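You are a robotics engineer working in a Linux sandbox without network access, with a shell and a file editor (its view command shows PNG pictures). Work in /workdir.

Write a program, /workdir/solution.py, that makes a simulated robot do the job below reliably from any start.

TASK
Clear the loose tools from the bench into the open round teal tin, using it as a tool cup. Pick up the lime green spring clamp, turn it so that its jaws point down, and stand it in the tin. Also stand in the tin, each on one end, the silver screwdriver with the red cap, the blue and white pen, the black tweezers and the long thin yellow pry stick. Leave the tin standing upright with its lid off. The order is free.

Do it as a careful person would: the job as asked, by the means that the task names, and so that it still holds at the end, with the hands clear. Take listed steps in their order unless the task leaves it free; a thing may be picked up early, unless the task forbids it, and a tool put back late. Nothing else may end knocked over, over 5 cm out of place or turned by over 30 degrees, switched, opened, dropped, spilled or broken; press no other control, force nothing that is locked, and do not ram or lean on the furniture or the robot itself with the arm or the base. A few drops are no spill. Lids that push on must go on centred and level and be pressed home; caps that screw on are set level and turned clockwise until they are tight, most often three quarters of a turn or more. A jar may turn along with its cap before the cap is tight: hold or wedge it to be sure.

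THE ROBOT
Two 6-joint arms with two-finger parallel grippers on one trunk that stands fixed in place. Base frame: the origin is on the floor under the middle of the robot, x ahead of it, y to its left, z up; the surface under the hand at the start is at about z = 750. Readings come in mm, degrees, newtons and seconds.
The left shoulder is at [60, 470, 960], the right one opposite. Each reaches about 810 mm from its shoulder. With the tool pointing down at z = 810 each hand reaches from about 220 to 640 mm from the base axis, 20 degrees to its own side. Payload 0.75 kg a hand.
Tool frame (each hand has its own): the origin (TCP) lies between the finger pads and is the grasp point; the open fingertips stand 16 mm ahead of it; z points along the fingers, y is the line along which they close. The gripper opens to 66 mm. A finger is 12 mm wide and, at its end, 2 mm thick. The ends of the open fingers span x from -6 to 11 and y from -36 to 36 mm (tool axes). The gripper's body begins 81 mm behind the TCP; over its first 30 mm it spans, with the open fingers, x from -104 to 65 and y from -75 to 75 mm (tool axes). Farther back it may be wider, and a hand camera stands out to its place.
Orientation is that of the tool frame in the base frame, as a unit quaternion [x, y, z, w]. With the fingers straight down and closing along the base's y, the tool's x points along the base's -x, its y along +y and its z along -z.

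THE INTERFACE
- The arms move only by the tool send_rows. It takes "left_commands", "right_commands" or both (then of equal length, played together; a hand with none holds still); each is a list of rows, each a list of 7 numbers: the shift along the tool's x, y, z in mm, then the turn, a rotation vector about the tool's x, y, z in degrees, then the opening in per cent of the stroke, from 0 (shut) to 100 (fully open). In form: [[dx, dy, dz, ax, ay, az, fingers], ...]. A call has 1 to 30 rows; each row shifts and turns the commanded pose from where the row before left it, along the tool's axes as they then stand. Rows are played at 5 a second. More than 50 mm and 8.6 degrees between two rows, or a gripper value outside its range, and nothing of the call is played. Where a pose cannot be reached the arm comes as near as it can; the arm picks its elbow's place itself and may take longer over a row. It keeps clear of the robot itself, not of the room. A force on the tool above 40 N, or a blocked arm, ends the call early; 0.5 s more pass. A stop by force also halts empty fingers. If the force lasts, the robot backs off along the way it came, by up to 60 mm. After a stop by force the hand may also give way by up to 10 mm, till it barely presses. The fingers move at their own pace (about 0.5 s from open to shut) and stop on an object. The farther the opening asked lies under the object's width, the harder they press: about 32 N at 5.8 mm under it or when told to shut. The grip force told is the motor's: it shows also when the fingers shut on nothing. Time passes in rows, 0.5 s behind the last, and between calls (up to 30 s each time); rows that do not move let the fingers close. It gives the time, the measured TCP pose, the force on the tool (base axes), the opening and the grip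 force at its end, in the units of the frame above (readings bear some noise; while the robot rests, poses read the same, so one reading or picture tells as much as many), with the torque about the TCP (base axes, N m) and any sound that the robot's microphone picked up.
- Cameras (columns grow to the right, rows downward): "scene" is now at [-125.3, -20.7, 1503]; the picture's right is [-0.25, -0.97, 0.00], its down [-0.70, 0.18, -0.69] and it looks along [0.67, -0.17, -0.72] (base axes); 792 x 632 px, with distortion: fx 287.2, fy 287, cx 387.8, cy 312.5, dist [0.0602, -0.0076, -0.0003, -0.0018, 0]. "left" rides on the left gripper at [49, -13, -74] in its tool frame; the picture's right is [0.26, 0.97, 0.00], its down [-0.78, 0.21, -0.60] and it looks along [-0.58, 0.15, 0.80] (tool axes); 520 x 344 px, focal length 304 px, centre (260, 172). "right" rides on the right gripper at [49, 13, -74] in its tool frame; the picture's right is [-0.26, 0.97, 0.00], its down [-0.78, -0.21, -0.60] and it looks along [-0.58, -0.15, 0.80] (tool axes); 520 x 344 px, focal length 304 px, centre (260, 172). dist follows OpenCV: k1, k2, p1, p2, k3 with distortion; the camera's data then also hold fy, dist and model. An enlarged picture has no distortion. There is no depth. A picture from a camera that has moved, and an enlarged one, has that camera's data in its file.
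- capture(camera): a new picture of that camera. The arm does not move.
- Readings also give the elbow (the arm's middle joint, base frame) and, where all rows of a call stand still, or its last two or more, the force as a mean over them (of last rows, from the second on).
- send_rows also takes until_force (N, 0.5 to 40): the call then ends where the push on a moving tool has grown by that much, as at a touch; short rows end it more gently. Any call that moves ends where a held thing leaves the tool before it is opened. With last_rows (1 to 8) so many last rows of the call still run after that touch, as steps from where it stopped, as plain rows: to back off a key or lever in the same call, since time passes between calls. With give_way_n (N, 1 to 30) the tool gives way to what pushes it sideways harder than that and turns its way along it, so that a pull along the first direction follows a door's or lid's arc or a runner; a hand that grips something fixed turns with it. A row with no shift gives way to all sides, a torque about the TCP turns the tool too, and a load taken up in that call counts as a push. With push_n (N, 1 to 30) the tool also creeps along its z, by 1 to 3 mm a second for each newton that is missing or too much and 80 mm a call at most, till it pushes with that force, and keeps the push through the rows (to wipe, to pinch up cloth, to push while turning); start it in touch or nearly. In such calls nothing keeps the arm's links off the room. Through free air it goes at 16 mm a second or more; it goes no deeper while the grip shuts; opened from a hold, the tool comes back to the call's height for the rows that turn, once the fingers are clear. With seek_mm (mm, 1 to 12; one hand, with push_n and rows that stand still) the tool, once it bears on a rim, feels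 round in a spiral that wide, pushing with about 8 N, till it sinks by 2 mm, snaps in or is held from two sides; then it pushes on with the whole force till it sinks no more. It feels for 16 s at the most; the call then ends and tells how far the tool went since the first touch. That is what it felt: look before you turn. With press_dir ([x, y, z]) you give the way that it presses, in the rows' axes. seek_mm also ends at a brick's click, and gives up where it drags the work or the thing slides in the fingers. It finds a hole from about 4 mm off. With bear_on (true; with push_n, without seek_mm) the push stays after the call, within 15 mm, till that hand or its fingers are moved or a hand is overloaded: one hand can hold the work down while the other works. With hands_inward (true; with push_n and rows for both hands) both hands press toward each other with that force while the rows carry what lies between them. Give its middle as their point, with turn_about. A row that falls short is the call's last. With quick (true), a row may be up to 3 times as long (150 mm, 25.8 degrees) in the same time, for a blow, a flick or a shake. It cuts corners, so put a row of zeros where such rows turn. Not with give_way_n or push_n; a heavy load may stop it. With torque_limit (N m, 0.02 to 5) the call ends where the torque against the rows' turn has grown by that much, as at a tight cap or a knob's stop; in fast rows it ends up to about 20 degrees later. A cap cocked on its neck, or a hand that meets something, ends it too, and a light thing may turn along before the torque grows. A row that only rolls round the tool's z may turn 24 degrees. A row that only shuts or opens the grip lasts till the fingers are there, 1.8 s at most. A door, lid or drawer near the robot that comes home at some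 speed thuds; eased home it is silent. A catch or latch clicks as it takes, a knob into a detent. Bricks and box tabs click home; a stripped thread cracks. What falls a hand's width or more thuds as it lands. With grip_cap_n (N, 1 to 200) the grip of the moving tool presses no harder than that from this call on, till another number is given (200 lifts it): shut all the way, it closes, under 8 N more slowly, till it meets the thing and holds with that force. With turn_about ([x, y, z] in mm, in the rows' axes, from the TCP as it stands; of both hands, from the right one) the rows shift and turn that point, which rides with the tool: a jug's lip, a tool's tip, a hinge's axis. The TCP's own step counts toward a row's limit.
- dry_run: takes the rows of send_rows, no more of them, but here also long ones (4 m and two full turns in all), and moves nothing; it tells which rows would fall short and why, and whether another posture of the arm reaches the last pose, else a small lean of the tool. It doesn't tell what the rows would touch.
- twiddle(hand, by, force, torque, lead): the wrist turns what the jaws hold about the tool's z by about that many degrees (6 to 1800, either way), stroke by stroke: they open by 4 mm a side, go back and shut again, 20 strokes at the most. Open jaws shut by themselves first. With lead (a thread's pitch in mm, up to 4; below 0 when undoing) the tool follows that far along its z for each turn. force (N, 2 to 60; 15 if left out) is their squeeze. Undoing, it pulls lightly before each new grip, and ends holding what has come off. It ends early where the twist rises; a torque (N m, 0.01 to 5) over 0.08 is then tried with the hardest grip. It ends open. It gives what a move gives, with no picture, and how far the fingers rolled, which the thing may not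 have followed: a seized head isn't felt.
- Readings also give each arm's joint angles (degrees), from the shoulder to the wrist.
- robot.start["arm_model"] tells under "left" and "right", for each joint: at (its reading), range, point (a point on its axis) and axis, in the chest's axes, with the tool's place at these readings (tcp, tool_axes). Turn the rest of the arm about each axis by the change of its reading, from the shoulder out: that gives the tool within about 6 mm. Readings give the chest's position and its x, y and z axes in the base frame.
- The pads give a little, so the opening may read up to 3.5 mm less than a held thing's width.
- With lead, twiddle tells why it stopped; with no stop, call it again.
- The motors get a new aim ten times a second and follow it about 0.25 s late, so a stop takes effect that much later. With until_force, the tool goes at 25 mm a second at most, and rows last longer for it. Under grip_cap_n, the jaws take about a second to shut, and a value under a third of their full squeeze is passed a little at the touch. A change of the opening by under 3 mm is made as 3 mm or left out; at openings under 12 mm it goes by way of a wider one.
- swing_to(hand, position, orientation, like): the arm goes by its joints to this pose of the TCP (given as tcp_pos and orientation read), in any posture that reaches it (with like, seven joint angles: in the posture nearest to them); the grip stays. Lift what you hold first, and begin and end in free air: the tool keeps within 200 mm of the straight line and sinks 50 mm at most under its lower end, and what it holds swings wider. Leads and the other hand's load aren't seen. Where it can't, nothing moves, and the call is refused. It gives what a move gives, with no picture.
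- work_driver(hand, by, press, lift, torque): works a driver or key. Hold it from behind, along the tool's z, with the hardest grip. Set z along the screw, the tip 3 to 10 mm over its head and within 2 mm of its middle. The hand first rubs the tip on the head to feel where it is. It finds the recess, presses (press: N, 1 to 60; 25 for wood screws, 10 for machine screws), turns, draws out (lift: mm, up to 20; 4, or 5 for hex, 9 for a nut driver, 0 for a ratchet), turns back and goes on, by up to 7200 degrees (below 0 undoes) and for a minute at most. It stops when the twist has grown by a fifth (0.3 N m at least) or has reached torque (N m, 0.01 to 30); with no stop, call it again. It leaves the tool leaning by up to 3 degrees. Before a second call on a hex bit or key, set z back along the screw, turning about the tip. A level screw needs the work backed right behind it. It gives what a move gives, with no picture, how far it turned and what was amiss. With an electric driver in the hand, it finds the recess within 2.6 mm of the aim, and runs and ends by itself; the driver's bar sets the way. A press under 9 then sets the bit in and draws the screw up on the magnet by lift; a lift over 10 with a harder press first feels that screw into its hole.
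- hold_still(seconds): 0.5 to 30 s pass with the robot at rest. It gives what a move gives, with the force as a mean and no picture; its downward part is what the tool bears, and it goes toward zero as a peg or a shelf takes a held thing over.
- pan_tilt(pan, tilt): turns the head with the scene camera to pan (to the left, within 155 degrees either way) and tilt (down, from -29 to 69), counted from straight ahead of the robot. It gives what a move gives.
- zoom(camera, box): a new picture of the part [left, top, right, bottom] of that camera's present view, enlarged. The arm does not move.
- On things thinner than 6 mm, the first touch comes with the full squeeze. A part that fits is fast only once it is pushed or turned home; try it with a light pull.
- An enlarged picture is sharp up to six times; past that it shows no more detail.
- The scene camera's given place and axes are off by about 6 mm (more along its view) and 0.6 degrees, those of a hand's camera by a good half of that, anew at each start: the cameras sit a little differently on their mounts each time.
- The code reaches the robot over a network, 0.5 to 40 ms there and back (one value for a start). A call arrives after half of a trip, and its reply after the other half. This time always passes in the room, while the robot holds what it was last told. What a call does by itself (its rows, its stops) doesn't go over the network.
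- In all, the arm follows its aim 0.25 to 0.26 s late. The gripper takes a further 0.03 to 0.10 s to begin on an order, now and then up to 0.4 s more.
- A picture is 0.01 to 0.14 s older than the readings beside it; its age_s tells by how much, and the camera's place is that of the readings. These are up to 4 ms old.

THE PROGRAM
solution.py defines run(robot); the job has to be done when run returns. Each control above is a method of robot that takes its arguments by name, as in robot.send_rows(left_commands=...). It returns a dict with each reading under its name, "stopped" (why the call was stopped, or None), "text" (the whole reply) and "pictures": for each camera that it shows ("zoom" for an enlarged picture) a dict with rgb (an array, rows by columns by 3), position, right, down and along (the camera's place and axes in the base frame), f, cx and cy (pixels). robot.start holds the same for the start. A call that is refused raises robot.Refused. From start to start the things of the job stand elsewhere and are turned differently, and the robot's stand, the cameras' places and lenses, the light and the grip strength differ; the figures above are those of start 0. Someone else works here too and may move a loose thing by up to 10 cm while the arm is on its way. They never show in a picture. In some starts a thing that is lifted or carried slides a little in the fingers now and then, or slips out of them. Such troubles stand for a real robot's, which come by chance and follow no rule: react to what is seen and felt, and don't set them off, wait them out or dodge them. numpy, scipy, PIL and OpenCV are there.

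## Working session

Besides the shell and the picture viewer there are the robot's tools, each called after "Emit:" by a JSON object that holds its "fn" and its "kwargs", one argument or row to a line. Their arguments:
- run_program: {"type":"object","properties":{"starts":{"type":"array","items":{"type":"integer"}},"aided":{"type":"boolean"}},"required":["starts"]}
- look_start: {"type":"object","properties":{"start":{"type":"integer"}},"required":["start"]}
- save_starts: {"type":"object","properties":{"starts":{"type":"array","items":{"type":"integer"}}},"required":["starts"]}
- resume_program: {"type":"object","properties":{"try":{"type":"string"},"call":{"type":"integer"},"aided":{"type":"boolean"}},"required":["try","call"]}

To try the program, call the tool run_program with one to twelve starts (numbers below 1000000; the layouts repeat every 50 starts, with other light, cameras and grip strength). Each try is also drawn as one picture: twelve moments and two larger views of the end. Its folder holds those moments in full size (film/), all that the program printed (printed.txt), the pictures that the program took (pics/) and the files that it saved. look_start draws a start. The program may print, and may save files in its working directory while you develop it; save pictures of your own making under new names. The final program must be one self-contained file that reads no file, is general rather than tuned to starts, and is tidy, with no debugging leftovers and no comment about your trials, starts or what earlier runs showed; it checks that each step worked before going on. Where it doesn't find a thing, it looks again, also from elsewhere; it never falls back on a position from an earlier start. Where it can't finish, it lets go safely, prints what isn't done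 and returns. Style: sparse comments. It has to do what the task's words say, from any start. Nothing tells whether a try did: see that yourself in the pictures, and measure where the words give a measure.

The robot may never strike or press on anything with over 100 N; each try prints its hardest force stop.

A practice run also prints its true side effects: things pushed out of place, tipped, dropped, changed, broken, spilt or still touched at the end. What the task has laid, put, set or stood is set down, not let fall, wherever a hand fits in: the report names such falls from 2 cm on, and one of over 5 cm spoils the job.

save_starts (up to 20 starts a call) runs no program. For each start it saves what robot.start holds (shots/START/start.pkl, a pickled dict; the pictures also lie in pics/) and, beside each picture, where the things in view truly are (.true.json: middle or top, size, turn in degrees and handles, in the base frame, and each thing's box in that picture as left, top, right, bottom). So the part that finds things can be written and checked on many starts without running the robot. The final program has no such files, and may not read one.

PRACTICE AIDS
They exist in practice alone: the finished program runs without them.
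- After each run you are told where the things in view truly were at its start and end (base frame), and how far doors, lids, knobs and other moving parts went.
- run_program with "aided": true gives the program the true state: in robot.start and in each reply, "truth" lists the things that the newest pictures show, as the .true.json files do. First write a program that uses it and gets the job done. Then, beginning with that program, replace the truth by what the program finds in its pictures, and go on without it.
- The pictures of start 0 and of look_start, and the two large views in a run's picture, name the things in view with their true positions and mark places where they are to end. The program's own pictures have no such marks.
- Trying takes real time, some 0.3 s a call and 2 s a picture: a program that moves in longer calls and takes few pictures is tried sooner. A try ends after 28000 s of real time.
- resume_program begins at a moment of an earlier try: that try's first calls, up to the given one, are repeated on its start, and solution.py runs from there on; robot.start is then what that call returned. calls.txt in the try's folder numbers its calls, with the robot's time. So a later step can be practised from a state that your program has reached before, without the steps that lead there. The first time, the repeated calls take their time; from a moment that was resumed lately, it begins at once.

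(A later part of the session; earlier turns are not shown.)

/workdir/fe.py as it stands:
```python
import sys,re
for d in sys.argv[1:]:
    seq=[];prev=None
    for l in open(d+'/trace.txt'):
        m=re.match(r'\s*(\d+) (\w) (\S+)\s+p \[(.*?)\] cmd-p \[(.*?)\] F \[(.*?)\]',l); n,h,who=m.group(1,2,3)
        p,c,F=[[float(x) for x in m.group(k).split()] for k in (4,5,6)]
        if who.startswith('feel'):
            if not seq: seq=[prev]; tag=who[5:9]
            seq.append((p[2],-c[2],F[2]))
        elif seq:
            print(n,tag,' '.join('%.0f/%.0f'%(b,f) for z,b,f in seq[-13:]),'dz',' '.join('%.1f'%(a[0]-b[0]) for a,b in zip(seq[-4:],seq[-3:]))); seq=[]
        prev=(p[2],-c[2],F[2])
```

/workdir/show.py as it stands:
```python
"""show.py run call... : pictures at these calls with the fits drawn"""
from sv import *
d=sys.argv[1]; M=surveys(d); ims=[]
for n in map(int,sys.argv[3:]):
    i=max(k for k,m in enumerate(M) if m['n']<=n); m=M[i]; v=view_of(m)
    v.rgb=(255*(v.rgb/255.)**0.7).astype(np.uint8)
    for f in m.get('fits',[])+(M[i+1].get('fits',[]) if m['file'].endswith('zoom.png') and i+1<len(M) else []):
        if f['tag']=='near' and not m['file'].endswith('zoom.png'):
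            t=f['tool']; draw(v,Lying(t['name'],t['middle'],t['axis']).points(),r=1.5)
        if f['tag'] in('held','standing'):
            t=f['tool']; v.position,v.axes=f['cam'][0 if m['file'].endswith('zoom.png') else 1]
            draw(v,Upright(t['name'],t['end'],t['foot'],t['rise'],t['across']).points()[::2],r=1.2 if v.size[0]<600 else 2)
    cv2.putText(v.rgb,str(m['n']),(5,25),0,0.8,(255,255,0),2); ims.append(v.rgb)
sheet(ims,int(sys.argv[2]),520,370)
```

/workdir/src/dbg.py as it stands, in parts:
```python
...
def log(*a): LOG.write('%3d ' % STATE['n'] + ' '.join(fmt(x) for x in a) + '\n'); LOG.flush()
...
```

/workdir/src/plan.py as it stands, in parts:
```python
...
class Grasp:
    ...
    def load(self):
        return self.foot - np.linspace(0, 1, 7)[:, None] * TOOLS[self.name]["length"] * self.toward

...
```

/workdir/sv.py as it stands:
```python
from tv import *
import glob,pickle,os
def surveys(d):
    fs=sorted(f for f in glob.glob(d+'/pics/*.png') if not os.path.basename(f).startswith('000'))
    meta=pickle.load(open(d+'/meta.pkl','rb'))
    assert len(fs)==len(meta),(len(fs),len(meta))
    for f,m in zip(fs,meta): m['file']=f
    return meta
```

Emit:
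{"fn": "run_program", "kwargs": {
  "starts": [16,18,50,51,52,53,54,55],
  "aided": true
}}

```text
start 16: the program ran to its end; ended at 534 s after 475 calls; force stops 0; side effects: none; picture: runs/018_start16/film.png
truly, at the start (base frame, mm): lime spring clamp middle [507.0, 5.0, 755.0], turned -84.0 degrees; teal tin top [588.0, 29.0, 754.0], turned -12.0 degrees; red capped screwdriver middle [455.0, 145.0, 754.0], turned 177.0 degrees; blue pen middle [472.0, -224.0, 755.0], turned 54.0 degrees; black tweezers middle [619.0, 202.0, 754.0], turned -4.0 degrees; yellow pry stick middle [493.0, 330.0, 752.0], turned 47.0 degrees; red capped screwdriver swivel middle [391.0, 149.0, 754.0], turned to 0.0 degrees (shut 0.0, open 360.0); teal tin lid middle [600.0, 330.0, 755.0], turned -90.0 degrees; clamp arm middle [491.0, 3.0, 755.0], turned to -0.0 degrees (shut 0.0, open 28.0); black tweezers leg middle [619.0, 198.0, 754.0], turned to -0.0 degrees (shut 0.0, open 4.0); teal tin middle [588.0, 29.0, 781.0], turned -12.0 degrees; heating plate switch middle [713.0, 260.0, 782.0], turned to -9.0 degrees (shut -9.0, open 9.0); heat dial middle [703.0, 114.0, 779.0], turned to 0.0 degrees (shut 0.0, open 180.0); shielded earpiece speaker middle [697.0, 330.0, 754.0], turned -88.0 degrees
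truly, at the end (base frame, mm): lime spring clamp middle [602.0, 21.0, 792.0], turned -93.0 degrees; teal tin top [594.0, 34.0, 754.0], turned -25.0 degrees; red capped screwdriver middle [611.0, 42.0, 805.0], turned -27.0 degrees; blue pen middle [587.0, 38.0, 821.0], turned 88.0 degrees; black tweezers middle [603.0, 29.0, 802.0], turned 156.0 degrees; yellow pry stick middle [609.0, 34.0, 803.0], turned 166.0 degrees; small glue cap middle [475.0, 629.0, 751.0], turned -90.0 degrees; squeezed glue tube middle [548.0, 594.0, 757.0], turned -90.0 degrees; teal tin lid middle [600.0, 330.0, 755.0], turned -90.0 degrees; pink pick middle [642.0, 620.0, 761.0], turned -28.0 degrees; right white box middle [642.0, 632.0, 778.0], turned -93.0 degrees; blue test board middle [673.0, 494.0, 757.0], turned -44.0 degrees; large foam tray middle [571.0, 749.0, 761.0], turned -95.0 degrees; white tablet frame middle [561.0, 753.0, 753.0], turned -96.0 degrees
truly, parts that move: red capped screwdriver swivel turns from 0 (shut) to 360 (open) degrees: 0 at the start, -0.7 to 0 on the way, -0.7 at the end; clamp arm turns from 0 (shut) to 28 (open) degrees: -0 at the start, -0 to 28 on the way, -0 at the end; black tweezers leg turns from 0 (shut) to 4 (open) degrees: -0 at the start, -0 to 3.9 on the way, -0 at the end; heating plate switch turns from -9 (shut) to 9 (open) degrees: -9 at the start, -9 to -9 on the way, -9 at the end; heat dial turns from 0 (shut) to 180 (open) degrees: 0 at the start, 0 to 0 on the way, 0 at the end; test button slides from 0 (shut) to 2 (open) mm: -0 at the start, -0 to -0 on the way, -0 at the end; cleaner lid turns from 0 (shut) to 105 (open) degrees: -0 at the start, -0 to -0 on the way, -0 at the end
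The stick was stood in the tin, but could not be seen there afterwards.

start 18: the program ran to its end; ended at 594 s after 484 calls; force stops 0; side effects: none; picture: runs/018_start18/film.png
truly, at the start (base frame, mm): lime spring clamp middle [381.0, -71.0, 755.0], turned -54.0 degrees; teal tin top [484.0, 115.0, 754.0], turned 27.0 degrees; red capped screwdriver middle [366.0, 53.0, 755.0], turned -4.0 degrees; blue pen middle [367.0, -146.0, 755.0], turned -9.0 degrees; black tweezers middle [426.0, 222.0, 754.0], turned -155.0 degrees; yellow pry stick middle [406.0, 405.0, 752.0], turned 82.0 degrees; clamp arm middle [368.0, -81.0, 755.0], turned to -0.0 degrees (shut 0.0, open 28.0); teal tin lid middle [500.0, 380.0, 755.0], turned -90.0 degrees; black tweezers leg middle [424.0, 226.0, 754.0], turned to -0.0 degrees (shut 0.0, open 4.0); heating plate switch middle [613.0, 310.0, 782.0], turned to -9.0 degrees (shut -9.0, open 9.0); red capped screwdriver swivel middle [431.0, 49.0, 755.0], turned to -0.0 degrees (shut 0.0, open 360.0); shielded earpiece speaker middle [597.0, 380.0, 754.0], turned -88.0 degrees; clear mixed flex bag middle [623.0, 382.0, 754.0]; teal tin middle [484.0, 115.0, 781.0], turned 27.0 degrees; slim earpiece speaker middle [625.0, 381.0, 753.0], turned -91.0 degrees; heat dial middle [603.0, 164.0, 779.0], turned to 0.0 degrees (shut 0.0, open 180.0)
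truly, at the end (base frame, mm): lime spring clamp middle [478.0, 130.0, 790.0], turned -167.0 degrees; teal tin top [487.0, 115.0, 754.0], turned 27.0 degrees; red capped screwdriver middle [497.0, 102.0, 804.0], turned -3.0 degrees; blue pen middle [485.0, 94.0, 814.0], turned -53.0 degrees; black tweezers middle [499.0, 117.0, 800.0], turned -16.0 degrees; yellow pry stick middle [500.0, 131.0, 806.0], turned 99.0 degrees; teal tin lid middle [500.0, 380.0, 755.0], turned -90.0 degrees; squeezed glue tube middle [448.0, 644.0, 757.0], turned -90.0 degrees; blue test board middle [573.0, 544.0, 757.0], turned -45.0 degrees; curing button middle [620.0, -440.0, 813.0], slid to -0.0 (shut 0.0, open 2.0); right white box middle [542.0, 681.0, 778.0], turned -93.0 degrees; shielded earpiece speaker middle [597.0, 380.0, 754.0], turned -88.0 degrees; removed phone display middle [574.0, 719.0, 807.0], turned -128.0 degrees; slim earpiece speaker middle [625.0, 381.0, 753.0], turned -91.0 degrees; clear mixed flex bag middle [623.0, 382.0, 754.0]; glue pot lid middle [588.0, -303.0, 766.0], turned -90.0 degrees
truly, parts that move: clamp arm turns from 0 (shut) to 28 (open) degrees: -0 at the start, -0 to 28 on the way, -0 at the end; black tweezers leg turns from 0 (shut) to 4 (open) degrees: -0 at the start, -0 to 3.9 on the way, -0 at the end; heating plate switch turns from -9 (shut) to 9 (open) degrees: -9 at the start, -9 to -9 on the way, -9 at the end; red capped screwdriver swivel turns from 0 (shut) to 360 (open) degrees: -0 at the start, -11.7 to 5.6 on the way, -11.5 at the end; heat dial turns from 0 (shut) to 180 (open) degrees: 0 at the start, 0 to 0 on the way, 0 at the end; test button slides from 0 (shut) to 2 (open) mm: -0 at the start, -0 to -0 on the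 way, -0 at the end; curing button slides from 0 (shut) to 2 (open) mm: -0 at the start, -0 to -0 on the way, -0 at the end; cleaner start button slides from 0 (shut) to 2 (open) mm: -0 at the start, -0 to -0 on the way, -0 at the end

start 50: the program ran to its end; ended at 474 s after 433 calls; force stops 0; side effects: none; picture: runs/018_start50/film.png
truly, at the start (base frame, mm): lime spring clamp middle [387.0, -146.0, 755.0], turned -147.0 degrees; teal tin top [517.0, -12.0, 754.0], turned -152.0 degrees; red capped screwdriver middle [421.0, 94.0, 755.0], turned -155.0 degrees; blue pen middle [472.0, -287.0, 755.0], turned -130.0 degrees; black tweezers middle [604.0, 138.0, 754.0], turned 91.0 degrees; yellow pry stick middle [416.0, 229.0, 752.0], turned -47.0 degrees; clamp arm middle [378.0, -133.0, 755.0], turned to -0.0 degrees (shut 0.0, open 28.0); red capped screwdriver swivel middle [362.0, 66.0, 755.0], turned to -0.0 degrees (shut 0.0, open 360.0); teal tin middle [517.0, -12.0, 781.0], turned -152.0 degrees; glue brush middle [620.0, -162.0, 754.0], turned -90.0 degrees; test button middle [645.0, -75.0, 773.0], slid to -0.0 (shut 0.0, open 2.0); logic board middle [635.0, -260.0, 751.0], turned -86.0 degrees; teal tin lid middle [550.0, 280.0, 755.0], turned -90.0 degrees; logic board middle [635.0, -335.0, 751.0], turned -95.0 degrees; charging pad middle [695.0, -168.0, 755.0], turned -90.0 degrees; speaker tester middle [675.0, -45.0, 763.0], turned -90.0 degrees
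truly, at the end (base frame, mm): lime spring clamp middle [510.0, 2.0, 789.0], turned -178.0 degrees; teal tin top [517.0, -12.0, 754.0], turned -152.0 degrees; red capped screwdriver middle [507.0, -22.0, 802.0], turned -99.0 degrees; blue pen middle [536.0, -20.0, 812.0], turned -164.0 degrees; black tweezers middle [528.0, -9.0, 798.0], turned 27.0 degrees; yellow pry stick middle [538.0, -13.0, 807.0], turned 44.0 degrees; small glue cap middle [425.0, 579.0, 751.0], turned -90.0 degrees; squeezed glue tube middle [498.0, 544.0, 757.0], turned -90.0 degrees; pink pick middle [592.0, 570.0, 761.0], turned -28.0 degrees; right white box middle [592.0, 581.0, 778.0], turned -93.0 degrees; large foam tray middle [521.0, 698.0, 761.0], turned -95.0 degrees; white tablet frame middle [511.0, 703.0, 753.0], turned -96.0 degrees; removed phone display middle [624.0, 619.0, 807.0], turned -128.0 degrees; purple pick case middle [612.0, 558.0, 758.0], turned -93.0 degrees; teal tin lid middle [550.0, 280.0, 755.0], turned -90.0 degrees; blue test board middle [623.0, 444.0, 757.0], turned -45.0 degrees
truly, parts that move: clamp arm turns from 0 (shut) to 28 (open) degrees: -0 at the start, -0 to 28 on the way, -0 at the end; red capped screwdriver swivel turns from 0 (shut) to 360 (open) degrees: -0 at the start, -8.3 to -0 on the way, -6.3 at the end; test button slides from 0 (shut) to 2 (open) mm: -0 at the start, -0 to -0 on the way, -0 at the end; curing button slides from 0 (shut) to 2 (open) mm: -0 at the start, -0 to -0 on the way, -0 at the end; heat dial turns from 0 (shut) to 180 (open) degrees: 0 at the start, 0 to 0 on the way, 0 at the end; black tweezers leg turns from 0 (shut) to 4 (open) degrees: -0 at the start, -0 to 3.9 on the way, -0 at the end; heating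 plate switch turns from -9 (shut) to 9 (open) degrees: -9 at the start, -9 to -9 on the way, -9 at the end; cleaner start button slides from 0 (shut) to 2 (open) mm: -0 at the start, -0 to -0 on the way, -0 at the end

start 51: the program ran to its end; ended at 403 s after 367 calls; force stops 0; side effects: none; picture: runs/018_start51/film.png
truly, at the start (base frame, mm): lime spring clamp middle [441.0, -138.0, 755.0], turned -114.0 degrees; teal tin top [442.0, 89.0, 754.0], turned -42.0 degrees; red capped screwdriver middle [372.0, 162.0, 755.0], turned 94.0 degrees; blue pen middle [512.0, -139.0, 755.0], turned 79.0 degrees; black tweezers middle [470.0, 291.0, 754.0], turned -86.0 degrees; yellow pry stick middle [426.0, 308.0, 752.0], turned 110.0 degrees; clamp arm middle [426.0, -131.0, 755.0], turned to -0.0 degrees (shut 0.0, open 28.0); red capped screwdriver swivel middle [368.0, 227.0, 755.0], turned to -0.0 degrees (shut 0.0, open 360.0); teal tin middle [442.0, 89.0, 781.0], turned -42.0 degrees; black tweezers leg middle [466.0, 291.0, 754.0], turned to -0.0 degrees (shut 0.0, open 4.0); teal tin lid middle [550.0, 380.0, 755.0], turned -90.0 degrees; heating plate switch middle [663.0, 310.0, 782.0], turned to -9.0 degrees (shut -9.0, open 9.0); glue brush middle [620.0, -62.0, 754.0], turned -90.0 degrees; heat dial middle [653.0, 164.0, 779.0], turned to 0.0 degrees (shut 0.0, open 180.0); test button middle [645.0, 25.0, 773.0], slid to -0.0 (shut 0.0, open 2.0); shielded earpiece speaker middle [647.0, 380.0, 754.0], turned -88.0 degrees
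truly, at the end (base frame, mm): lime spring clamp middle [440.0, 98.0, 787.0], turned 139.0 degrees; teal tin top [440.0, 93.0, 754.0], turned -44.0 degrees; red capped screwdriver middle [431.0, 80.0, 803.0], turned -87.0 degrees; blue pen middle [424.0, 88.0, 822.0], turned 171.0 degrees; black tweezers middle [445.0, 80.0, 800.0], turned 144.0 degrees; yellow pry stick middle [457.0, 100.0, 804.0], turned 62.0 degrees; squeezed glue tube middle [498.0, 644.0, 757.0], turned -90.0 degrees; teal tin lid middle [550.0, 380.0, 755.0], turned -90.0 degrees; blue test board middle [623.0, 544.0, 757.0], turned -45.0 degrees; pink pick middle [592.0, 670.0, 761.0], turned -28.0 degrees; right white box middle [592.0, 681.0, 778.0], turned -93.0 degrees; curing button middle [670.0, -440.0, 813.0], slid to -0.0 (shut 0.0, open 2.0); shielded earpiece speaker middle [647.0, 380.0, 754.0], turned -88.0 degrees; removed phone display middle [624.0, 719.0, 807.0], turned -128.0 degrees; white film scrap middle [522.0, 790.0, 763.0], turned -60.0 degrees
truly, parts that move: clamp arm turns from 0 (shut) to 28 (open) degrees: -0 at the start, -0 to 28 on the way, -0 at the end; red capped screwdriver swivel turns from 0 (shut) to 360 (open) degrees: -0 at the start, -2.4 to -0 on the way, 0 at the end; black tweezers leg turns from 0 (shut) to 4 (open) degrees: -0 at the start, -0 to 3.9 on the way, -0 at the end; heating plate switch turns from -9 (shut) to 9 (open) degrees: -9 at the start, -9 to -9 on the way, -9 at the end; heat dial turns from 0 (shut) to 180 (open) degrees: 0 at the start, 0 to 0 on the way, 0 at the end; test button slides from 0 (shut) to 2 (open) mm: -0 at the start, -0 to -0 on the way, -0 at the end; curing button slides from 0 (shut) to 2 (open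) mm: -0 at the start, -0 to -0 on the way, -0 at the end; cleaner start button slides from 0 (shut) to 2 (open) mm: -0 at the start, -0 to -0 on the way, -0 at the end

start 52: the program ran to its end; ended at 508 s after 455 calls; force stops 0; side effects: teal tin was pushed out of place; picture: runs/018_start52/film.png
truly, at the start (base frame, mm): lime spring clamp middle [543.0, -166.0, 755.0], turned 56.0 degrees; teal tin top [533.0, 45.0, 754.0], turned -128.0 degrees; red capped screwdriver middle [416.0, 32.0, 755.0], turned -27.0 degrees; blue pen middle [391.0, -76.0, 755.0], turned 63.0 degrees; black tweezers middle [406.0, 161.0, 754.0], turned 56.0 degrees; yellow pry stick middle [551.0, 170.0, 752.0], turned -84.0 degrees; black tweezers leg middle [410.0, 159.0, 754.0], turned to -0.0 degrees (shut 0.0, open 4.0); red capped screwdriver swivel middle [474.0, 3.0, 755.0], turned to -0.0 degrees (shut 0.0, open 360.0); teal tin lid middle [550.0, 280.0, 755.0], turned -90.0 degrees; teal tin middle [533.0, 45.0, 781.0], turned -128.0 degrees; clamp arm middle [556.0, -175.0, 755.0], turned to -0.0 degrees (shut 0.0, open 28.0); heating plate switch middle [663.0, 210.0, 782.0], turned to -9.0 degrees (shut -9.0, open 9.0); glue brush middle [620.0, -162.0, 754.0], turned -90.0 degrees; shielded earpiece speaker middle [647.0, 280.0, 754.0], turned -88.0 degrees; heat dial middle [653.0, 64.0, 779.0], turned to 0.0 degrees (shut 0.0, open 180.0); test button middle [645.0, -75.0, 773.0], slid to -0.0 (shut 0.0, open 2.0)
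truly, at the end (base frame, mm): lime spring clamp middle [521.0, 71.0, 790.0], turned 157.0 degrees; teal tin top [531.0, 60.0, 754.0], turned -160.0 degrees; red capped screwdriver middle [544.0, 73.0, 805.0], turned 95.0 degrees; blue pen middle [543.0, 43.0, 811.0], turned 167.0 degrees; black tweezers middle [541.0, 53.0, 802.0], turned 171.0 degrees; yellow pry stick middle [523.0, 43.0, 806.0], turned 103.0 degrees; small glue cap middle [425.0, 579.0, 751.0], turned -90.0 degrees; squeezed glue tube middle [498.0, 544.0, 757.0], turned -90.0 degrees; pink pick middle [592.0, 570.0, 761.0], turned -28.0 degrees; right white box middle [592.0, 582.0, 778.0], turned -93.0 degrees; large foam tray middle [521.0, 699.0, 761.0], turned -95.0 degrees; white tablet frame middle [511.0, 703.0, 753.0], turned -96.0 degrees; removed phone display middle [624.0, 619.0, 807.0], turned -128.0 degrees; purple pick case middle [612.0, 558.0, 758.0], turned -93.0 degrees; teal tin lid middle [550.0, 280.0, 755.0], turned -90.0 degrees; blue test board middle [623.0, 444.0, 757.0], turned -44.0 degrees
truly, parts that move: black tweezers leg turns from 0 (shut) to 4 (open) degrees: -0 at the start, -0 to 3.9 on the way, -0 at the end; red capped screwdriver swivel turns from 0 (shut) to 360 (open) degrees: -0 at the start, -15.1 to 2.5 on the way, -12.9 at the end; clamp arm turns from 0 (shut) to 28 (open) degrees: -0 at the start, -0 to 28 on the way, -0 at the end; heating plate switch turns from -9 (shut) to 9 (open) degrees: -9 at the start, -9 to -9 on the way, -9 at the end; heat dial turns from 0 (shut) to 180 (open) degrees: 0 at the start, 0 to 0 on the way, 0 at the end; test button slides from 0 (shut) to 2 (open) mm: -0 at the start, -0 to -0 on the way, -0 at the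 end; curing button slides from 0 (shut) to 2 (open) mm: -0 at the start, -0 to -0 on the way, -0 at the end; cleaner start button slides from 0 (shut) to 2 (open) mm: -0 at the start, -0 to -0 on the way, -0 at the end

start 53: the program ran to its end; ended at 499 s after 449 calls; force stops 0; side effects: none; picture: runs/018_start53/film.png
truly, at the start (base frame, mm): lime spring clamp middle [497.0, -146.0, 755.0], turned -34.0 degrees; teal tin top [587.0, 116.0, 754.0], turned 78.0 degrees; red capped screwdriver middle [400.0, 186.0, 755.0], turned 144.0 degrees; blue pen middle [505.0, -41.0, 755.0], turned -165.0 degrees; black tweezers middle [550.0, 230.0, 754.0], turned 142.0 degrees; yellow pry stick middle [427.0, 342.0, 752.0], turned 146.0 degrees; red capped screwdriver swivel middle [347.0, 224.0, 755.0], turned to -0.1 degrees (shut 0.0, open 360.0); clamp arm middle [488.0, -159.0, 755.0], turned to -0.0 degrees (shut 0.0, open 28.0); black tweezers leg middle [553.0, 233.0, 754.0], turned to -0.0 degrees (shut 0.0, open 4.0); teal tin lid middle [550.0, 330.0, 755.0], turned -90.0 degrees; teal tin middle [587.0, 116.0, 781.0], turned 78.0 degrees; heating plate switch middle [663.0, 260.0, 782.0], turned to -9.0 degrees (shut -9.0, open 9.0); glue brush middle [620.0, -112.0, 754.0], turned -90.0 degrees; test button middle [645.0, -25.0, 773.0], slid to -0.0 (shut 0.0, open 2.0); heat dial middle [653.0, 114.0, 779.0], turned to 0.0 degrees (shut 0.0, open 180.0); shielded earpiece speaker middle [647.0, 330.0, 754.0], turned -88.0 degrees
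truly, at the end (base frame, mm): lime spring clamp middle [609.0, 111.0, 792.0], turned -71.0 degrees; teal tin top [595.0, 120.0, 754.0], turned 74.0 degrees; red capped screwdriver middle [579.0, 127.0, 804.0], turned 111.0 degrees; blue pen middle [611.0, 135.0, 813.0], turned 8.0 degrees; black tweezers middle [607.0, 121.0, 798.0], turned 14.0 degrees; yellow pry stick middle [609.0, 128.0, 803.0], turned -166.0 degrees; squeezed glue tube middle [498.0, 594.0, 757.0], turned -90.0 degrees; teal tin lid middle [550.0, 330.0, 755.0], turned -90.0 degrees; right white box middle [592.0, 631.0, 778.0], turned -93.0 degrees; blue test board middle [623.0, 494.0, 757.0], turned -45.0 degrees; white film scrap middle [522.0, 740.0, 763.0], turned -60.0 degrees; curing button middle [670.0, -490.0, 813.0], slid to -0.0 (shut 0.0, open 2.0); large foam tray middle [521.0, 748.0, 761.0], turned -95.0 degrees; removed phone display middle [624.0, 669.0, 807.0], turned -128.0 degrees; white tablet frame middle [511.0, 753.0, 753.0], turned -96.0 degrees; glue pot lid middle [638.0, -353.0, 766.0], turned -90.0 degrees
truly, parts that move: red capped screwdriver swivel turns from 0 (shut) to 360 (open) degrees: -0.1 at the start, -25.2 to 2.6 on the way, -10.2 at the end; clamp arm turns from 0 (shut) to 28 (open) degrees: -0 at the start, -0 to 28 on the way, -0 at the end; black tweezers leg turns from 0 (shut) to 4 (open) degrees: -0 at the start, -0 to 3.9 on the way, -0 at the end; heating plate switch turns from -9 (shut) to 9 (open) degrees: -9 at the start, -9 to -9 on the way, -9 at the end; test button slides from 0 (shut) to 2 (open) mm: -0 at the start, -0 to -0 on the way, -0 at the end; heat dial turns from 0 (shut) to 180 (open) degrees: 0 at the start, 0 to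 0 on the way, 0 at the end; curing button slides from 0 (shut) to 2 (open) mm: -0 at the start, -0 to -0 on the way, -0 at the end; cleaner start button slides from 0 (shut) to 2 (open) mm: -0 at the start, -0 to -0 on the way, -0 at the end
pen: the tin is not in sight

start 54: the program ran to its end; ended at 733 s after 645 calls; force stops 0; side effects: none; picture: runs/018_start54/film.png
truly, at the start (base frame, mm): lime spring clamp middle [523.0, -205.0, 755.0], turned -126.0 degrees; teal tin top [555.0, 61.0, 754.0], turned -148.0 degrees; red capped screwdriver middle [404.0, 115.0, 755.0], turned -9.0 degrees; blue pen middle [425.0, -247.0, 755.0], turned 43.0 degrees; black tweezers middle [591.0, 216.0, 754.0], turned 159.0 degrees; yellow pry stick middle [391.0, 343.0, 752.0], turned 45.0 degrees; clamp arm middle [510.0, -196.0, 755.0], turned to -0.0 degrees (shut 0.0, open 28.0); glue brush middle [620.0, -112.0, 754.0], turned -90.0 degrees; teal tin middle [555.0, 61.0, 781.0], turned -148.0 degrees; red capped screwdriver swivel middle [469.0, 105.0, 755.0], turned to -0.0 degrees (shut 0.0, open 360.0); test button middle [645.0, -25.0, 773.0], slid to -0.0 (shut 0.0, open 2.0); logic board middle [635.0, -210.0, 751.0], turned -86.0 degrees; logic board middle [635.0, -285.0, 751.0], turned -95.0 degrees; charging pad middle [695.0, -118.0, 755.0], turned -90.0 degrees; speaker tester middle [675.0, 5.0, 763.0], turned -90.0 degrees; glue pot lid middle [638.0, -353.0, 766.0], turned -90.0 degrees
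truly, at the end (base frame, mm): lime spring clamp middle [564.0, 51.0, 790.0], turned -2.0 degrees; teal tin top [558.0, 65.0, 754.0], turned -152.0 degrees; red capped screwdriver middle [553.0, 73.0, 803.0], turned 133.0 degrees; blue pen middle [559.0, 49.0, 810.0], turned 120.0 degrees; black tweezers middle [568.0, 82.0, 804.0], turned 45.0 degrees; yellow pry stick middle [548.0, 84.0, 807.0], turned 67.0 degrees; squeezed glue tube middle [498.0, 594.0, 757.0], turned -90.0 degrees; teal tin lid middle [550.0, 330.0, 755.0], turned -90.0 degrees; pink pick middle [592.0, 620.0, 761.0], turned -28.0 degrees; right white box middle [592.0, 632.0, 778.0], turned -93.0 degrees; blue test board middle [623.0, 494.0, 757.0], turned -44.0 degrees; white film scrap middle [521.0, 740.0, 763.0], turned -60.0 degrees; curing button middle [670.0, -490.0, 813.0], slid to -0.0 (shut 0.0, open 2.0); large foam tray middle [521.0, 749.0, 761.0], turned -95.0 degrees; removed phone display middle [624.0, 669.0, 807.0], turned -128.0 degrees; white tablet frame middle [511.0, 753.0, 753.0], turned -96.0 degrees
truly, parts that move: clamp arm turns from 0 (shut) to 28 (open) degrees: -0 at the start, -0 to 28 on the way, -0 at the end; red capped screwdriver swivel turns from 0 (shut) to 360 (open) degrees: -0 at the start, -13.2 to 19.1 on the way, 16.2 at the end; test button slides from 0 (shut) to 2 (open) mm: -0 at the start, -0 to -0 on the way, -0 at the end; curing button slides from 0 (shut) to 2 (open) mm: -0 at the start, -0 to -0 on the way, -0 at the end; cleaner start button slides from 0 (shut) to 2 (open) mm: -0 at the start, -0 to -0 on the way, -0 at the end; heat dial turns from 0 (shut) to 180 (open) degrees: 0 at the start, 0 to 0 on the way, 0 at the end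; black tweezers leg turns from 0 (shut) to 4 (open) degrees: -0 at the start, -0 to 3.9 on the way, -0 at the end; heating plate switch turns from -9 (shut) to 9 (open) degrees: -9 at the start, -9 to -9 on the way, -9 at the end

start 55: the program ran to its end; ended at 446 s after 380 calls; force stops 0; side effects: none; picture: runs/018_start55/film.png
truly, at the start (base frame, mm): lime spring clamp middle [509.0, -42.0, 755.0], turned 69.0 degrees; teal tin top [514.0, 92.0, 754.0], turned -104.0 degrees; red capped screwdriver middle [378.0, 159.0, 755.0], turned -64.0 degrees; blue pen middle [437.0, -247.0, 755.0], turned -125.0 degrees; black tweezers middle [581.0, 251.0, 754.0], turned 11.0 degrees; yellow pry stick middle [489.0, 293.0, 752.0], turned 99.0 degrees; red capped screwdriver swivel middle [406.0, 101.0, 755.0], turned to -0.0 degrees (shut 0.0, open 360.0); clamp arm middle [524.0, -47.0, 755.0], turned to -0.0 degrees (shut 0.0, open 28.0); teal tin middle [514.0, 92.0, 781.0], turned -104.0 degrees; glue brush middle [620.0, -112.0, 754.0], turned -90.0 degrees; test button middle [645.0, -25.0, 773.0], slid to -0.0 (shut 0.0, open 2.0); logic board middle [635.0, -210.0, 751.0], turned -86.0 degrees; speaker tester middle [675.0, 5.0, 763.0], turned -90.0 degrees; heat dial middle [653.0, 114.0, 779.0], turned to 0.0 degrees (shut 0.0, open 180.0); black tweezers leg middle [581.0, 247.0, 754.0], turned to -0.0 degrees (shut 0.0, open 4.0); teal tin lid middle [550.0, 330.0, 755.0], turned -90.0 degrees
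truly, at the end (base frame, mm): lime spring clamp middle [526.0, 85.0, 792.0], turned -79.0 degrees; teal tin top [514.0, 92.0, 754.0], turned -104.0 degrees; red capped screwdriver middle [529.0, 102.0, 805.0], turned -19.0 degrees; blue pen middle [500.0, 108.0, 812.0], turned -93.0 degrees; black tweezers middle [524.0, 93.0, 798.0], turned 165.0 degrees; yellow pry stick middle [523.0, 88.0, 806.0], turned -11.0 degrees; squeezed glue tube middle [498.0, 594.0, 757.0], turned -90.0 degrees; teal tin lid middle [550.0, 330.0, 755.0], turned -90.0 degrees; pink pick middle [592.0, 620.0, 761.0], turned -28.0 degrees; right white box middle [592.0, 632.0, 778.0], turned -93.0 degrees; blue test board middle [623.0, 494.0, 757.0], turned -44.0 degrees; white film scrap middle [521.0, 740.0, 763.0], turned -60.0 degrees; curing button middle [670.0, -490.0, 813.0], slid to -0.0 (shut 0.0, open 2.0); large foam tray middle [521.0, 749.0, 761.0], turned -95.0 degrees; removed phone display middle [624.0, 669.0, 807.0], turned -128.0 degrees; white tablet frame middle [511.0, 753.0, 753.0], turned -96.0 degrees
truly, parts that move: red capped screwdriver swivel turns from 0 (shut) to 360 (open) degrees: -0 at the start, -0.4 to 2.7 on the way, -0.4 at the end; clamp arm turns from 0 (shut) to 28 (open) degrees: -0 at the start, -0 to 28 on the way, -0 at the end; test button slides from 0 (shut) to 2 (open) mm: -0 at the start, -0 to -0 on the way, -0 at the end; heat dial turns from 0 (shut) to 180 (open) degrees: 0 at the start, 0 to 0 on the way, 0 at the end; black tweezers leg turns from 0 (shut) to 4 (open) degrees: -0 at the start, -0 to 3.9 on the way, -0 at the end; curing button slides from 0 (shut) to 2 (open) mm: -0 at the start, -0 to -0 on the way, -0 at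 the end; heating plate switch turns from -9 (shut) to 9 (open) degrees: -9 at the start, -9 to -9 on the way, -9 at the end; cleaner start button slides from 0 (shut) to 2 (open) mm: -0 at the start, -0 to -0 on the way, -0 at the end
```

```bash
cd /workdir && python ev.py runs/018_*
```

```text
018_start16 relay claL claL z5 tweL z1 stiL z0 scrL z5 penR <353:notin 83> <375:notin 77> <392:notin 85> <408:notin 80> <408:tight right -8.28 -8.28 51.99> <424:notin 80> z1 <469:sti -0.01> <471:resync> t=534
018_start18 claR z5 tweL z0 stiL z4 relay scrL scrL <356:held 0.14> <360:held 0.21> z6 penR z3 t=594
018_start50 relay claR claR z4 tweL <166:notin 46> z-1 stiL z2 scrL <316:held 0.20> z4 <355:scr 0.02> penR z-1 t=474
018_start51 claR <43:notin 82> z3 tweL z0 stiL z0 scrL z3 penR z2 <363:resync> t=402
018_start52 relay claR claR z4 tweL z2 stiL z3 relay scrL scrL <307:held 0.15> <338:notin 12> <344:held 0.14> z10 penR z-2 t=508
018_start53 relay claR claL z2 tweL <144:notin 77> z6 <191:twe 0.03> stiL <217:twe 0.04> <231:notin 70> z-2 scrL <314:held 0.06> <314:held 0.08> <314:notin unseen> <321:held 0.14> <325:held 0.21> z4 penL z0 <<442:the tin is not in sight>> t=498
018_start54 relay claR claL z4 tweL z-3 stiL z-0 relay scrL scrL <335:notin 80> <350:notin 75> <360:held 0.20> <366:notin 80> <383:notin 80> z15 <426:resync> relay penR penL <491:notin 81> <505:notin 79> <522:notin 79> <540:notin 77> <557:notin 80> <573:notin 77> <590:notin 75> z2 t=733
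018_start55 relay claR claL z9 tweL z7 stiL z8 scrL <260:held 0.21> z10 penR <333:notin 80> z5 t=445
```

```bash
cd /workdir && python fe.py runs/018_start54 | tail -16; awk '$1>=492 && $1<=507' runs/018_start54/trace.txt | cut -c1-160;  awk '$1>=36 && $1<=44' runs/018_start51/trace.txt | cut -c1-160
```

```text
335 lowe -18/-7 -16/-7 -12/-5 -9/-2 dz 0.7 -0.7 -0.3
350 lowe -24/-7 -21/-6 -18/-6 -14/-4 dz 0.2 -0.5 -0.8
366 lowe -20/-7 -17/-5 -14/-4 -11/-4 -8/-2 dz 0.0 -0.4 0.2
383 lowe -20/-7 -16/-5 -13/-4 -10/-2 -9/-3 -6/0 dz -0.7 2.6 0.2
420 lowe 4/6 2/7 1/7 1/8 1/7 2/7 2/8 1/6 2/7 4/10 6/9 8/6 10/9 dz 0.3 0.9 1.4
442 pick -2/6 -3/5 -5/6 -5/5 -6/5 -5/8 -3/12 dz 2.7 0.9 0.1
451 lay -3/5 -4/6 -5/7 -3/9 dz 3.1 2.4 0.1
471 pick 7/4 6/6 6/4 6/5 6/6 7/5 6/4 6/4 7/8 dz 2.9 1.7 0.8
491 lowe -21/-7 -17/-5 -14/-5 -11/-2 -8/-2 dz -0.7 0.2 -0.2
505 lowe -21/-7 -17/-5 -13/-3 dz 0.0 0.0 0.0
522 lowe -18/-7 -15/-5 -12/-3 -10/-3 -7/-2 -5/-1 dz 0.5 -0.2 1.1
540 lowe -22/-5 -18/-5 -17/-3 -15/-3 -13/-2 -11/-1 -7/-0 dz 0.9 0.8 -0.3
557 lowe -20/-6 -20/-5 -18/-4 -16/-4 -12/-3 -9/-1 dz 1.5 -0.6 -1.0
573 lowe -19/-6 -15/-6 -12/-3 -10/-4 -7/-2 dz -0.4 0.8 0.4
590 lowe -21/-6 -20/-6 -18/-6 -14/-4 -14/-3 -11/-2 dz -1.0 2.0 0.6
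634 lowe 9/6 10/6 9/7 9/5 8/5 9/6 9/6 9/6 8/6 11/7 13/7 16/9 18/8 dz 0.6 0.4 0.2
492 l travel<stand   p [540.2 138.7 1016.3] cmd-p [-4.7 3.5 14.7] F [18.1 -7.7 -4.5] w 9.4/0 g 25 q [ 20  23  90  80  47 -92]
495 l line<hold_at   p [528.6 59.0 1013.7] cmd-p [3.1 -1.2 -2.4] F [-14.4 10.3 -0.2] w 9.4/0 g 25 q [ 31  26  85  78  33 -96]
498 l line<hold_at   p [537.7 57.6 1014.7] cmd-p [2.8 0.5 -2.7] F [-13.5 8.3 0.9] w 9.4/0 g 25 q [ 31  27  83  79  33 -97]
499 l line<hold_at   p [535.3 62.2 949.6] cmd-p [-1.7 1.8 -8.0] F [2.3 -2.0 5.8] w 9.4/0 g 25 q [  31   32   88   94   33 -115]
502 l line<hold_at   p [531.5 65.7 942.4] cmd-p [-0.8 2.2 21.2] F [17.1 -11.0 -6.7] w 9.4/0 g 25 q [  30   32   90   97   34 -118]
503 l feel<lower_in  p [532.3 66.6 943.8] cmd-p [-0.9 2.0 16.8] F [12.8 -7.8 -5.0] w 9.4/0 g 25 q [  30   32   90   97   34 -119]
504 l feel<lower_in  p [532.6 66.6 944.7] cmd-p [-1.0 2.4 12.9] F [11.4 -9.0 -2.8] w 9.4/0 g 25 q [  30   32   90   98   34 -120]
505 l line<lower_in  p [532.7 60.9 1012.1] cmd-p [-2.9 -1.6 24.2] F [0.8 -1.8 -8.2] w 9.4/0 g 25 q [  31   27   85   81   34 -100]
506 l travel<stand   p [543.3 140.1 1020.8] cmd-p [-3.7 2.1 16.2] F [19.1 -7.3 -3.8] w 9.4/0 g 25 q [ 20  23  89  79  47 -91]
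 37 r line<hold_at   p [442.9 97.6 929.2] cmd-p [2.0 -2.0 22.1] F [17.2 19.2 -4.9] w 11.6/0 g 28 q [ 47  45  67  73  33 -90]
 38 r feel<lower_in  p [442.8 96.9 928.0] cmd-p [1.7 -1.5 20.3] F [16.3 17.4 -5.6] w 11.6/0 g 28 q [ 47  45  67  73  33 -91]
 39 r feel<lower_in  p [443.0 96.9 928.0] cmd-p [1.0 -1.3 17.3] F [16.3 15.8 -5.5] w 11.6/0 g 28 q [ 47  45  67  73  33 -92]
 40 r feel<lower_in  p [442.8 96.1 926.6] cmd-p [0.5 -0.4 15.7] F [12.2 12.9 -3.0] w 11.6/0 g 29 q [ 47  45  68  74  33 -93]
 41 r feel<lower_in  p [443.2 96.3 927.0] cmd-p [-0.5 -0.3 12.3] F [12.8 13.0 -3.5] w 11.6/0 g 28 q [ 47  45  68  75  33 -94]
 42 r feel<lower_in  p [443.2 96.2 926.2] cmd-p [-1.5 -0.2 10.1] F [12.0 11.1 -3.0] w 11.6/0 g 28 q [ 47  44  68  76  32 -94]
 43 r line<lower_in  p [443.3 96.1 935.0] cmd-p [1.5 0.3 22.9] F [9.9 13.6 -8.3] w 11.6/0 g 28 q [ 47  44  68  75  32 -93]
 44 r travel<stand   p [434.0 -0.4 933.2] cmd-p [-1.1 0.6 -9.7] F [1.0 2.9 6.2] w 11.6/0 g 28 q [  40   32   98  113   41 -126]
```

```bash
cd /workdir && cat > tt.py <<'E'
"""tin's true place and turn through a try"""
import sys,pickle
for d in sys.argv[1:]:
    M=pickle.load(open(d+'/meta.pkl','rb')); out=[]; last=None
    L=[l.split() for l in open(d+'/log.txt')]; picks=[(int(w[0]),w[2][:3]) for w in L if len(w)>2 and w[1]=='PICK']
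    for m in M:
        for t in m['truth']:
            if t.get('name')=='teal tin' and 'middle' in t:
                k=[k for k in t if k.startswith('turn')][0]
                cur=(t['middle'][0],t['middle'][1],t[k])
                if last is None: last=cur
                dd=[cur[0]-last[0],cur[1]-last[1],(cur[2]-last[2]+180)%360-180]
                if max(map(abs,dd))>1.5:
                    out.append('%d%s(%.0f,%.0f|%.0f)'%(m['n'],([p for n,p in picks if n<=m['n']] or ['-'])[-1],*dd)); last=cur
    print(d.split('/')[-1],*out)
E
python - <<'E'
import pickle
M=pickle.load(open('/workdir/runs/018_start52/meta.pkl','rb'))
print([t for t in M[1]['truth'] if 'tin' in t['name']][:3])
E
python tt.py runs/018_* runs/017_*
```

```text
[{'name': 'teal tin', 'top': [533.0, 45.0, 754.0], 'size': [40.0, 40.0], 'yaw': -128.0}, {'name': 'teal tin lid', 'centre': [550.0, 280.0, 755.0], 'size': [65.0, 64.0, 11.0], 'yaw': -90.0, 'tilt': 0, 'foot_top_z': [750.0, 761.0]}]
018_start16
018_start18
018_start50
018_start51
018_start52
018_start53
018_start54
018_start55
017_start10
017_start15
017_start16
017_start17
017_start18
017_start19
017_start3
017_start9
```

```bash
cd /workdir && sed -i "s/if t.get('name')=='teal tin' and 'middle' in t:/if t.get('name')=='teal tin':/; s/k=\[k for k in t if k.startswith('turn')\]\[0\]/c=t.get('top',t.get('centre'))/; s/cur=(t\['middle'\]\[0\],t\['middle'\]\[1\],t\[k\])/cur=(c[0],c[1],t['yaw'])/" tt.py && python tt.py runs/018_* runs/017_* runs/012_* runs/011_*; awk '$1>=225 && $1<=400' runs/018_start52/log.txt | grep -v -e SURVEY -e near | cut -c1-120
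```

```text
018_start16 95cla(-2,0|0) 467pen(8,5|-13)
018_start18 257sti(2,-1|1)
018_start50
018_start51 290scr(-1,2|-1) 361pen(-1,2|-1)
018_start52 98cla(-1,14|-29) 241sti(-2,1|-1) 377scr(2,0|-1)
018_start53 441pen(8,4|-4)
018_start54 113cla(-2,0|0) 638pen(5,4|-4)
018_start55
017_start10 110cla(-3,1|0)
017_start15 99cla(2,1|-1)
017_start16 363pen(2,0|2) 392pen(0,3|-2) 467pen(-4,-2|-4)
017_start17 61cla(-4,10|-7)
017_start18 589pen(2,-1|-5)
017_start19 99cla(-5,2|4)
017_start3
017_start9 130cla(0,-5|0) 437scr(2,0|-2) 539pen(-1,-4|0)
012_start10
012_start11
012_start12 417pen(1,2|-1)
012_start13
012_start14 256twe(2,1|0)
012_start7 398pen(4,-2|-3)
012_start8 411pen(3,1|4) 452pen(3,2|1)
012_start9 223cla(5,1|-1)
011_start1
011_start2 104cla(-2,2|2)
011_start3 122cla(2,-1|2)
011_start4 433pen(1,-5|1)
011_start5
011_start6
236   felt True [-3.2 14.0 -76.6] astray [1.7 -2.2] force [3.0 -3.2 10.1]
236   DOWN [-18.2 2.3 2.8]
242   align 0.70 tin 0.72 [531.8 70.0] [-1.7 -3.0 3.7] [3.2 13.0 2.0]
242     in clamp 0.88 [2.3 2.8 5.2] lean 10@154
242     in tweezers 0.15 [-19.3 -7.4 6.1] lean 34@-4
242     in stick 0.19 [-11.8 11.2 12.0] lean 37@-76
247 RELAY to [380.0 105.0] -90.00
247 PICK screwdriver left [-1.0 64.0 0.0 0.0 0.0 0.0]
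261   felt True [-2.0 4.0 -16.4] astray [-0.8 1.0] force [-16.1 20.0 9.2]
264   lifted 7.30 grip z 0.70
264   lay [370.5 104.4 766.0]
273   felt True [0.5 -0.1 -11.1] astray [0.4 -0.1] force [-0.7 1.1 10.4]
280 PICK screwdriver left [1.0 107.0 12.0 0.0 0.0 0.4]
296   felt True [2.9 1.9 -16.8] astray [0.7 0.3] force [-2.4 3.1 14.0]
299   lifted 9.90 grip z -0.98
304   align 0.70 tin 0.71 [531.8 70.0] [-1.8 -3.0 3.5] [2.7 11.3 2.7]
304     in clamp 0.92 [3.3 2.8 5.5] lean 12@156
304     in tweezers 0.16 [-18.4 -7.0 5.3] lean 34@-5
304     in stick 0.21 [-11.6 12.2 10.1] lean 37@-76
304   way [2.5 20.0] lean 10@-30 az -70
307   held 0.15 [-6.1 10.1 -5.4] 2.2 deg tin 0.70
307   way [2.5 20.0] lean 10@-30 az -70
311   held 0.29 [-0.3 1.3 -0.4] 0.9 deg tin 0.70
337   felt True [-10.0 4.9 -67.5] astray [0.4 -1.5] force [0.7 -1.4 7.8]
338   NOT IN [4.7 17.5 11.5]
341   align 0.71 tin 0.71 [532.3 70.4] [-1.7 -3.1 3.6] [3.2 12.8 1.4]
341     in clamp 0.93 [4.8 4.7 5.0] lean 13@171
341     in tweezers 0.15 [-18.0 -7.3 4.7] lean 34@-4
341     in stick 0.21 [-11.3 13.0 9.0] lean 37@-76
341   way [17.5 -10.0] lean 15@90 az -61
344   held 0.14 [-5.1 3.0 -0.3] 1.6 deg tin 0.72
344   way [17.5 -10.0] lean 15@90 az -61
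348   held 0.29 [1.1 0.1 -1.3] 0.5 deg tin 0.70
372   felt True [1.4 -20.7 -65.1] astray [1.3 -1.8] force [-10.8 5.7 10.8]
372   DOWN [18.8 -9.1 10.1]
378   align 0.63 tin 0.70 [533.4 70.3] [-1.5 -2.6 3.2] [3.4 13.5 0.2]
378     in clamp 0.94 [2.6 4.1 6.0] lean 12@164
378     in tweezers 0.15 [-15.9 -6.0 3.3] lean 32@-8
378     in stick 0.21 [-12.5 13.7 7.9] lean 36@-76
378     in screwdriver 0.30 [19.5 -14.0 6.0] lean 30@102
383 PICK pen right [1.0 116.0 12.0 0.0 0.0 1.0]
396   felt True [0.9 -3.9 -16.0] astray [-0.6 -0.9] force [-3.2 -4.5 10.2]
399   lifted 9.20 grip z -0.08
```

```bash
cd /workdir && awk '$1>=40 && $1<=100' runs/018_start52/log.txt | grep -v -e SURVEY -e near | cut -c1-120; awk '$1>=62 && $1<=100' runs/018_start52/trace.txt | cut -c1-150; python show.py runs/018_start52 4 $(awk '$2=="held" && $1<100 {print $1-1, $1}' runs/018_start52/log.txt) 97 99
```

```text
 49   felt True [-0.3 2.7 -13.4] astray [0.1 -0.2] force [-20.5 -8.9 9.1]
 51 TEXT heard: thud
 52   lifted 14.50 grip z 4.07
 56   align 0.94 tin 0.90 [534.6 54.8] [0.2 -1.9 1.6] [-1.6 5.9 -2.7]
 56   way [0.7 2.9] lean 0@0 az 76
 59   held 0.47 [-1.7 12.1 2.4] 2.7 deg tin 0.88
 59   way [0.7 2.9] lean 0@0 az 76
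 63   held 0.50 [-1.0 0.2 0.4] 0.4 deg tin 0.88
 93   felt True [2.8 1.0 -78.1] astray [2.2 1.5] force [5.9 3.7 5.3]
 93   DOWN [2.9 4.4 3.9]
100   align 0.84 tin 0.84 [533.7 68.1] [-0.2 -2.5 1.0] [-1.7 5.4 -6.4]
100     in clamp 0.94 [10.9 -0.8 10.8] lean 21@155
 64 r line<hold_at   p [537.4 46.6 906.8] cmd-p [1.0 -1.9 -3.3] F [-19.5 -14.8 2.4] w 14.5/0 g 33 q [ 39  52  54  59  37 -74]
 65 r feel<lower_in  p [538.9 45.8 903.5] cmd-p [0.0 -1.0 -3.0] F [-21.7 -14.1 2.2] w 14.5/0 g 33 q [ 39  52  54  59  37 -74]
 66 r feel<lower_in  p [539.0 45.9 901.0] cmd-p [-0.1 -0.6 -3.5] F [-17.7 -12.4 3.1] w 14.5/0 g 33 q [ 39  53  54  59  37 -75]
 67 r feel<lower_in  p [538.9 46.4 899.0] cmd-p [-0.1 -0.5 -4.5] F [-11.6 -9.8 4.2] w 14.5/0 g 33 q [ 39  53  54  59  37 -75]
 68 r feel<lower_in  p [539.4 46.4 896.2] cmd-p [-0.7 -0.2 -4.7] F [-11.6 -9.6 3.7] w 14.5/0 g 33 q [ 39  53  54  59  37 -76]
 69 r feel<lower_in  p [540.1 47.1 896.3] cmd-p [-1.7 -0.6 -7.8] F [-1.3 -1.2 5.0] w 14.5/0 g 33 q [ 39  53  54  60  37 -76]
 70 r feel<lower_in  p [540.2 47.6 894.8] cmd-p [-2.6 -1.3 -9.3] F [4.7 2.4 5.1] w 14.5/0 g 33 q [ 39  54  54  60  37 -77]
 71 r feel<lower_in  p [538.9 46.7 890.4] cmd-p [-2.3 -0.9 -7.9] F [5.0 2.0 3.7] w 14.5/0 g 33 q [ 39  54  55  62  36 -78]
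 72 r feel<lower_in  p [538.1 47.2 889.0] cmd-p [-1.8 -1.5 -9.5] F [4.9 1.3 5.1] w 14.5/0 g 33 q [ 39  54  55  62  36 -78]
 73 r feel<lower_in  p [538.1 47.2 885.2] cmd-p [-1.8 -1.8 -8.7] F [3.6 2.7 5.0] w 14.5/0 g 33 q [ 39  54  55  62  36 -79]
 74 r feel<lower_in  p [538.1 47.2 882.2] cmd-p [-1.8 -2.1 -8.7] F [4.9 2.7 5.3] w 14.5/0 g 33 q [ 39  54  55  63  36 -80]
 75 r feel<lower_in  p [538.2 47.1 879.8] cmd-p [-1.9 -2.2 -9.3] F [4.1 2.1 4.6] w 14.5/0 g 33 q [ 39  54  55  63  36 -80]
 76 r feel<lower_in  p [538.2 47.1 876.8] cmd-p [-2.0 -2.5 -9.3] F [3.4 2.6 4.7] w 14.5/0 g 33 q [ 39  55  55  64  35 -81]
 77 r feel<lower_in  p [537.5 46.9 873.4] cmd-p [-1.4 -2.6 -8.9] F [4.4 2.1 4.8] w 14.5/0 g 33 q [ 39  55  56  64  35 -82]
 78 r feel<lower_in  p [537.1 46.4 868.2] cmd-p [-0.8 -2.3 -6.7] F [-3.0 -4.0 4.9] w 14.5/0 g 33 q [ 39  55  56  65  35 -82]
 79 r feel<lower_in  p [536.9 46.5 864.3] cmd-p [-0.0 -2.2 -5.8] F [-8.1 -6.3 6.2] w 14.5/0 g 33 q [ 39  56  56  65  35 -82]
 80 r feel<lower_in  p [537.3 46.4 861.7] cmd-p [0.3 -2.0 -6.2] F [-5.5 -4.9 5.7] w 14.5/0 g 33 q [ 39  56  56  65  35 -83]
 81 r feel<lower_in  p [536.6 46.4 856.6] cmd-p [1.5 -1.8 -4.1] F [-13.8 -11.9 5.6] w 14.5/0 g 33 q [ 39  56  56  66  35 -83]
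 82 r feel<lower_in  p [537.4 46.3 851.9] cmd-p [1.7 -1.4 -2.4] F [-18.6 -14.6 6.6] w 14.5/0 g 32 q [ 39  57  55  66  35 -83]
 83 r feel<lower_in  p [538.4 46.7 848.5] cmd-p [1.4 -1.5 -2.0] F [-18.1 -13.8 5.3] w 14.5/0 g 33 q [ 39  58  55  66  35 -83]
 84 r feel<lower_in  p [538.3 46.7 845.6] cmd-p [1.8 -1.3 -2.1] F [-17.5 -14.2 6.3] w 14.5/0 g 33 q [ 39  58  55  66  35 -84]
 85 r feel<lower_in  p [539.1 47.2 843.1] cmd-p [1.3 -1.6 -2.6] F [-18.0 -13.6 6.6] w 14.5/0 g 33 q [ 39  59  54  66  35 -84]
 86 r feel<lower_in  p [539.0 47.3 840.4] cmd-p [1.4 -1.7 -2.9] F [-17.4 -14.1 7.4] w 14.5/0 g 33 q [ 39  59  54  66  35 -84]
 87 r feel<lower_in  p [539.3 47.3 837.5] cmd-p [1.0 -1.8 -3.0] F [-16.9 -13.4 7.1] w 14.5/0 g 33 q [ 39  59  54  67  34 -84]
 88 r feel<lower_in  p [539.1 47.3 834.6] cmd-p [1.0 -1.8 -3.1] F [-17.3 -14.7 6.8] w 14.5/0 g 33 q [ 39  59  54  67  34 -85]
 89 r feel<lower_in  p [539.5 47.5 833.6] cmd-p [0.5 -2.2 -5.1] F [-7.2 -5.7 5.5] w 14.5/0 g 32 q [ 39  60  54  68  34 -86]
 90 r feel<lower_in  p [539.6 47.4 830.3] cmd-p [-0.0 -2.3 -4.8] F [-9.4 -7.6 6.1] w 14.5/0 g 33 q [ 39  60  54  68  34 -86]
 91 r feel<lower_in  p [540.0 47.8 830.0] cmd-p [-0.8 -2.9 -7.5] F [2.0 0.3 4.6] w 14.5/0 g 33 q [ 39  60  54  69  34 -87]
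 92 r feel<lower_in  p [540.0 47.7 829.0] cmd-p [-1.6 -3.4 -9.5] F [4.4 3.0 3.7] w 14.5/0 g 34 q [ 39  60  54  70  34 -88]
 93 r feel<lower_in  p [540.2 47.6 828.7] cmd-p [-2.7 -3.9 -12.2] F [5.9 3.7 5.3] w 14.5/0 g 33 q [ 39  60  54  70  34 -89]
 94 r grip<stand     p [540.2 46.8 828.6] cmd-p [-2.7 -3.1 -1.1] F [15.2 12.3 -2.3] w 14.5/0 g 33 q [ 39  60  55  70  34 -88]
 95 r grip<stand     p [540.1 46.9 828.8] cmd-p [-2.6 -3.2 -1.3] F [-5.3 -3.7 0.2] w 40.3/40 g 0 q [ 39  60  55  70  34 -88]
 96 r line<stand     p [533.8 23.3 867.8] cmd-p [1.7 -1.3 22.4] F [19.1 15.8 -8.5] w 40.3/40 g 0 q [ 37  51  64  71  35 -89]
 97 r line<stand     p [525.4 -13.6 920.4] cmd-p [-0.5 -2.8 19.1] F [17.0 12.5 -6.4] w 40.3/40 g 0 q [ 34  41  73  69  38 -89]
 99 l travel<watch   p [495.3 185.6 952.4] cmd-p [-1.0 2.3 15.2] F [19.2 -10.7 0.7] w 65.9/66 g 0 q [ 25  27  75  22  69 -61]
```

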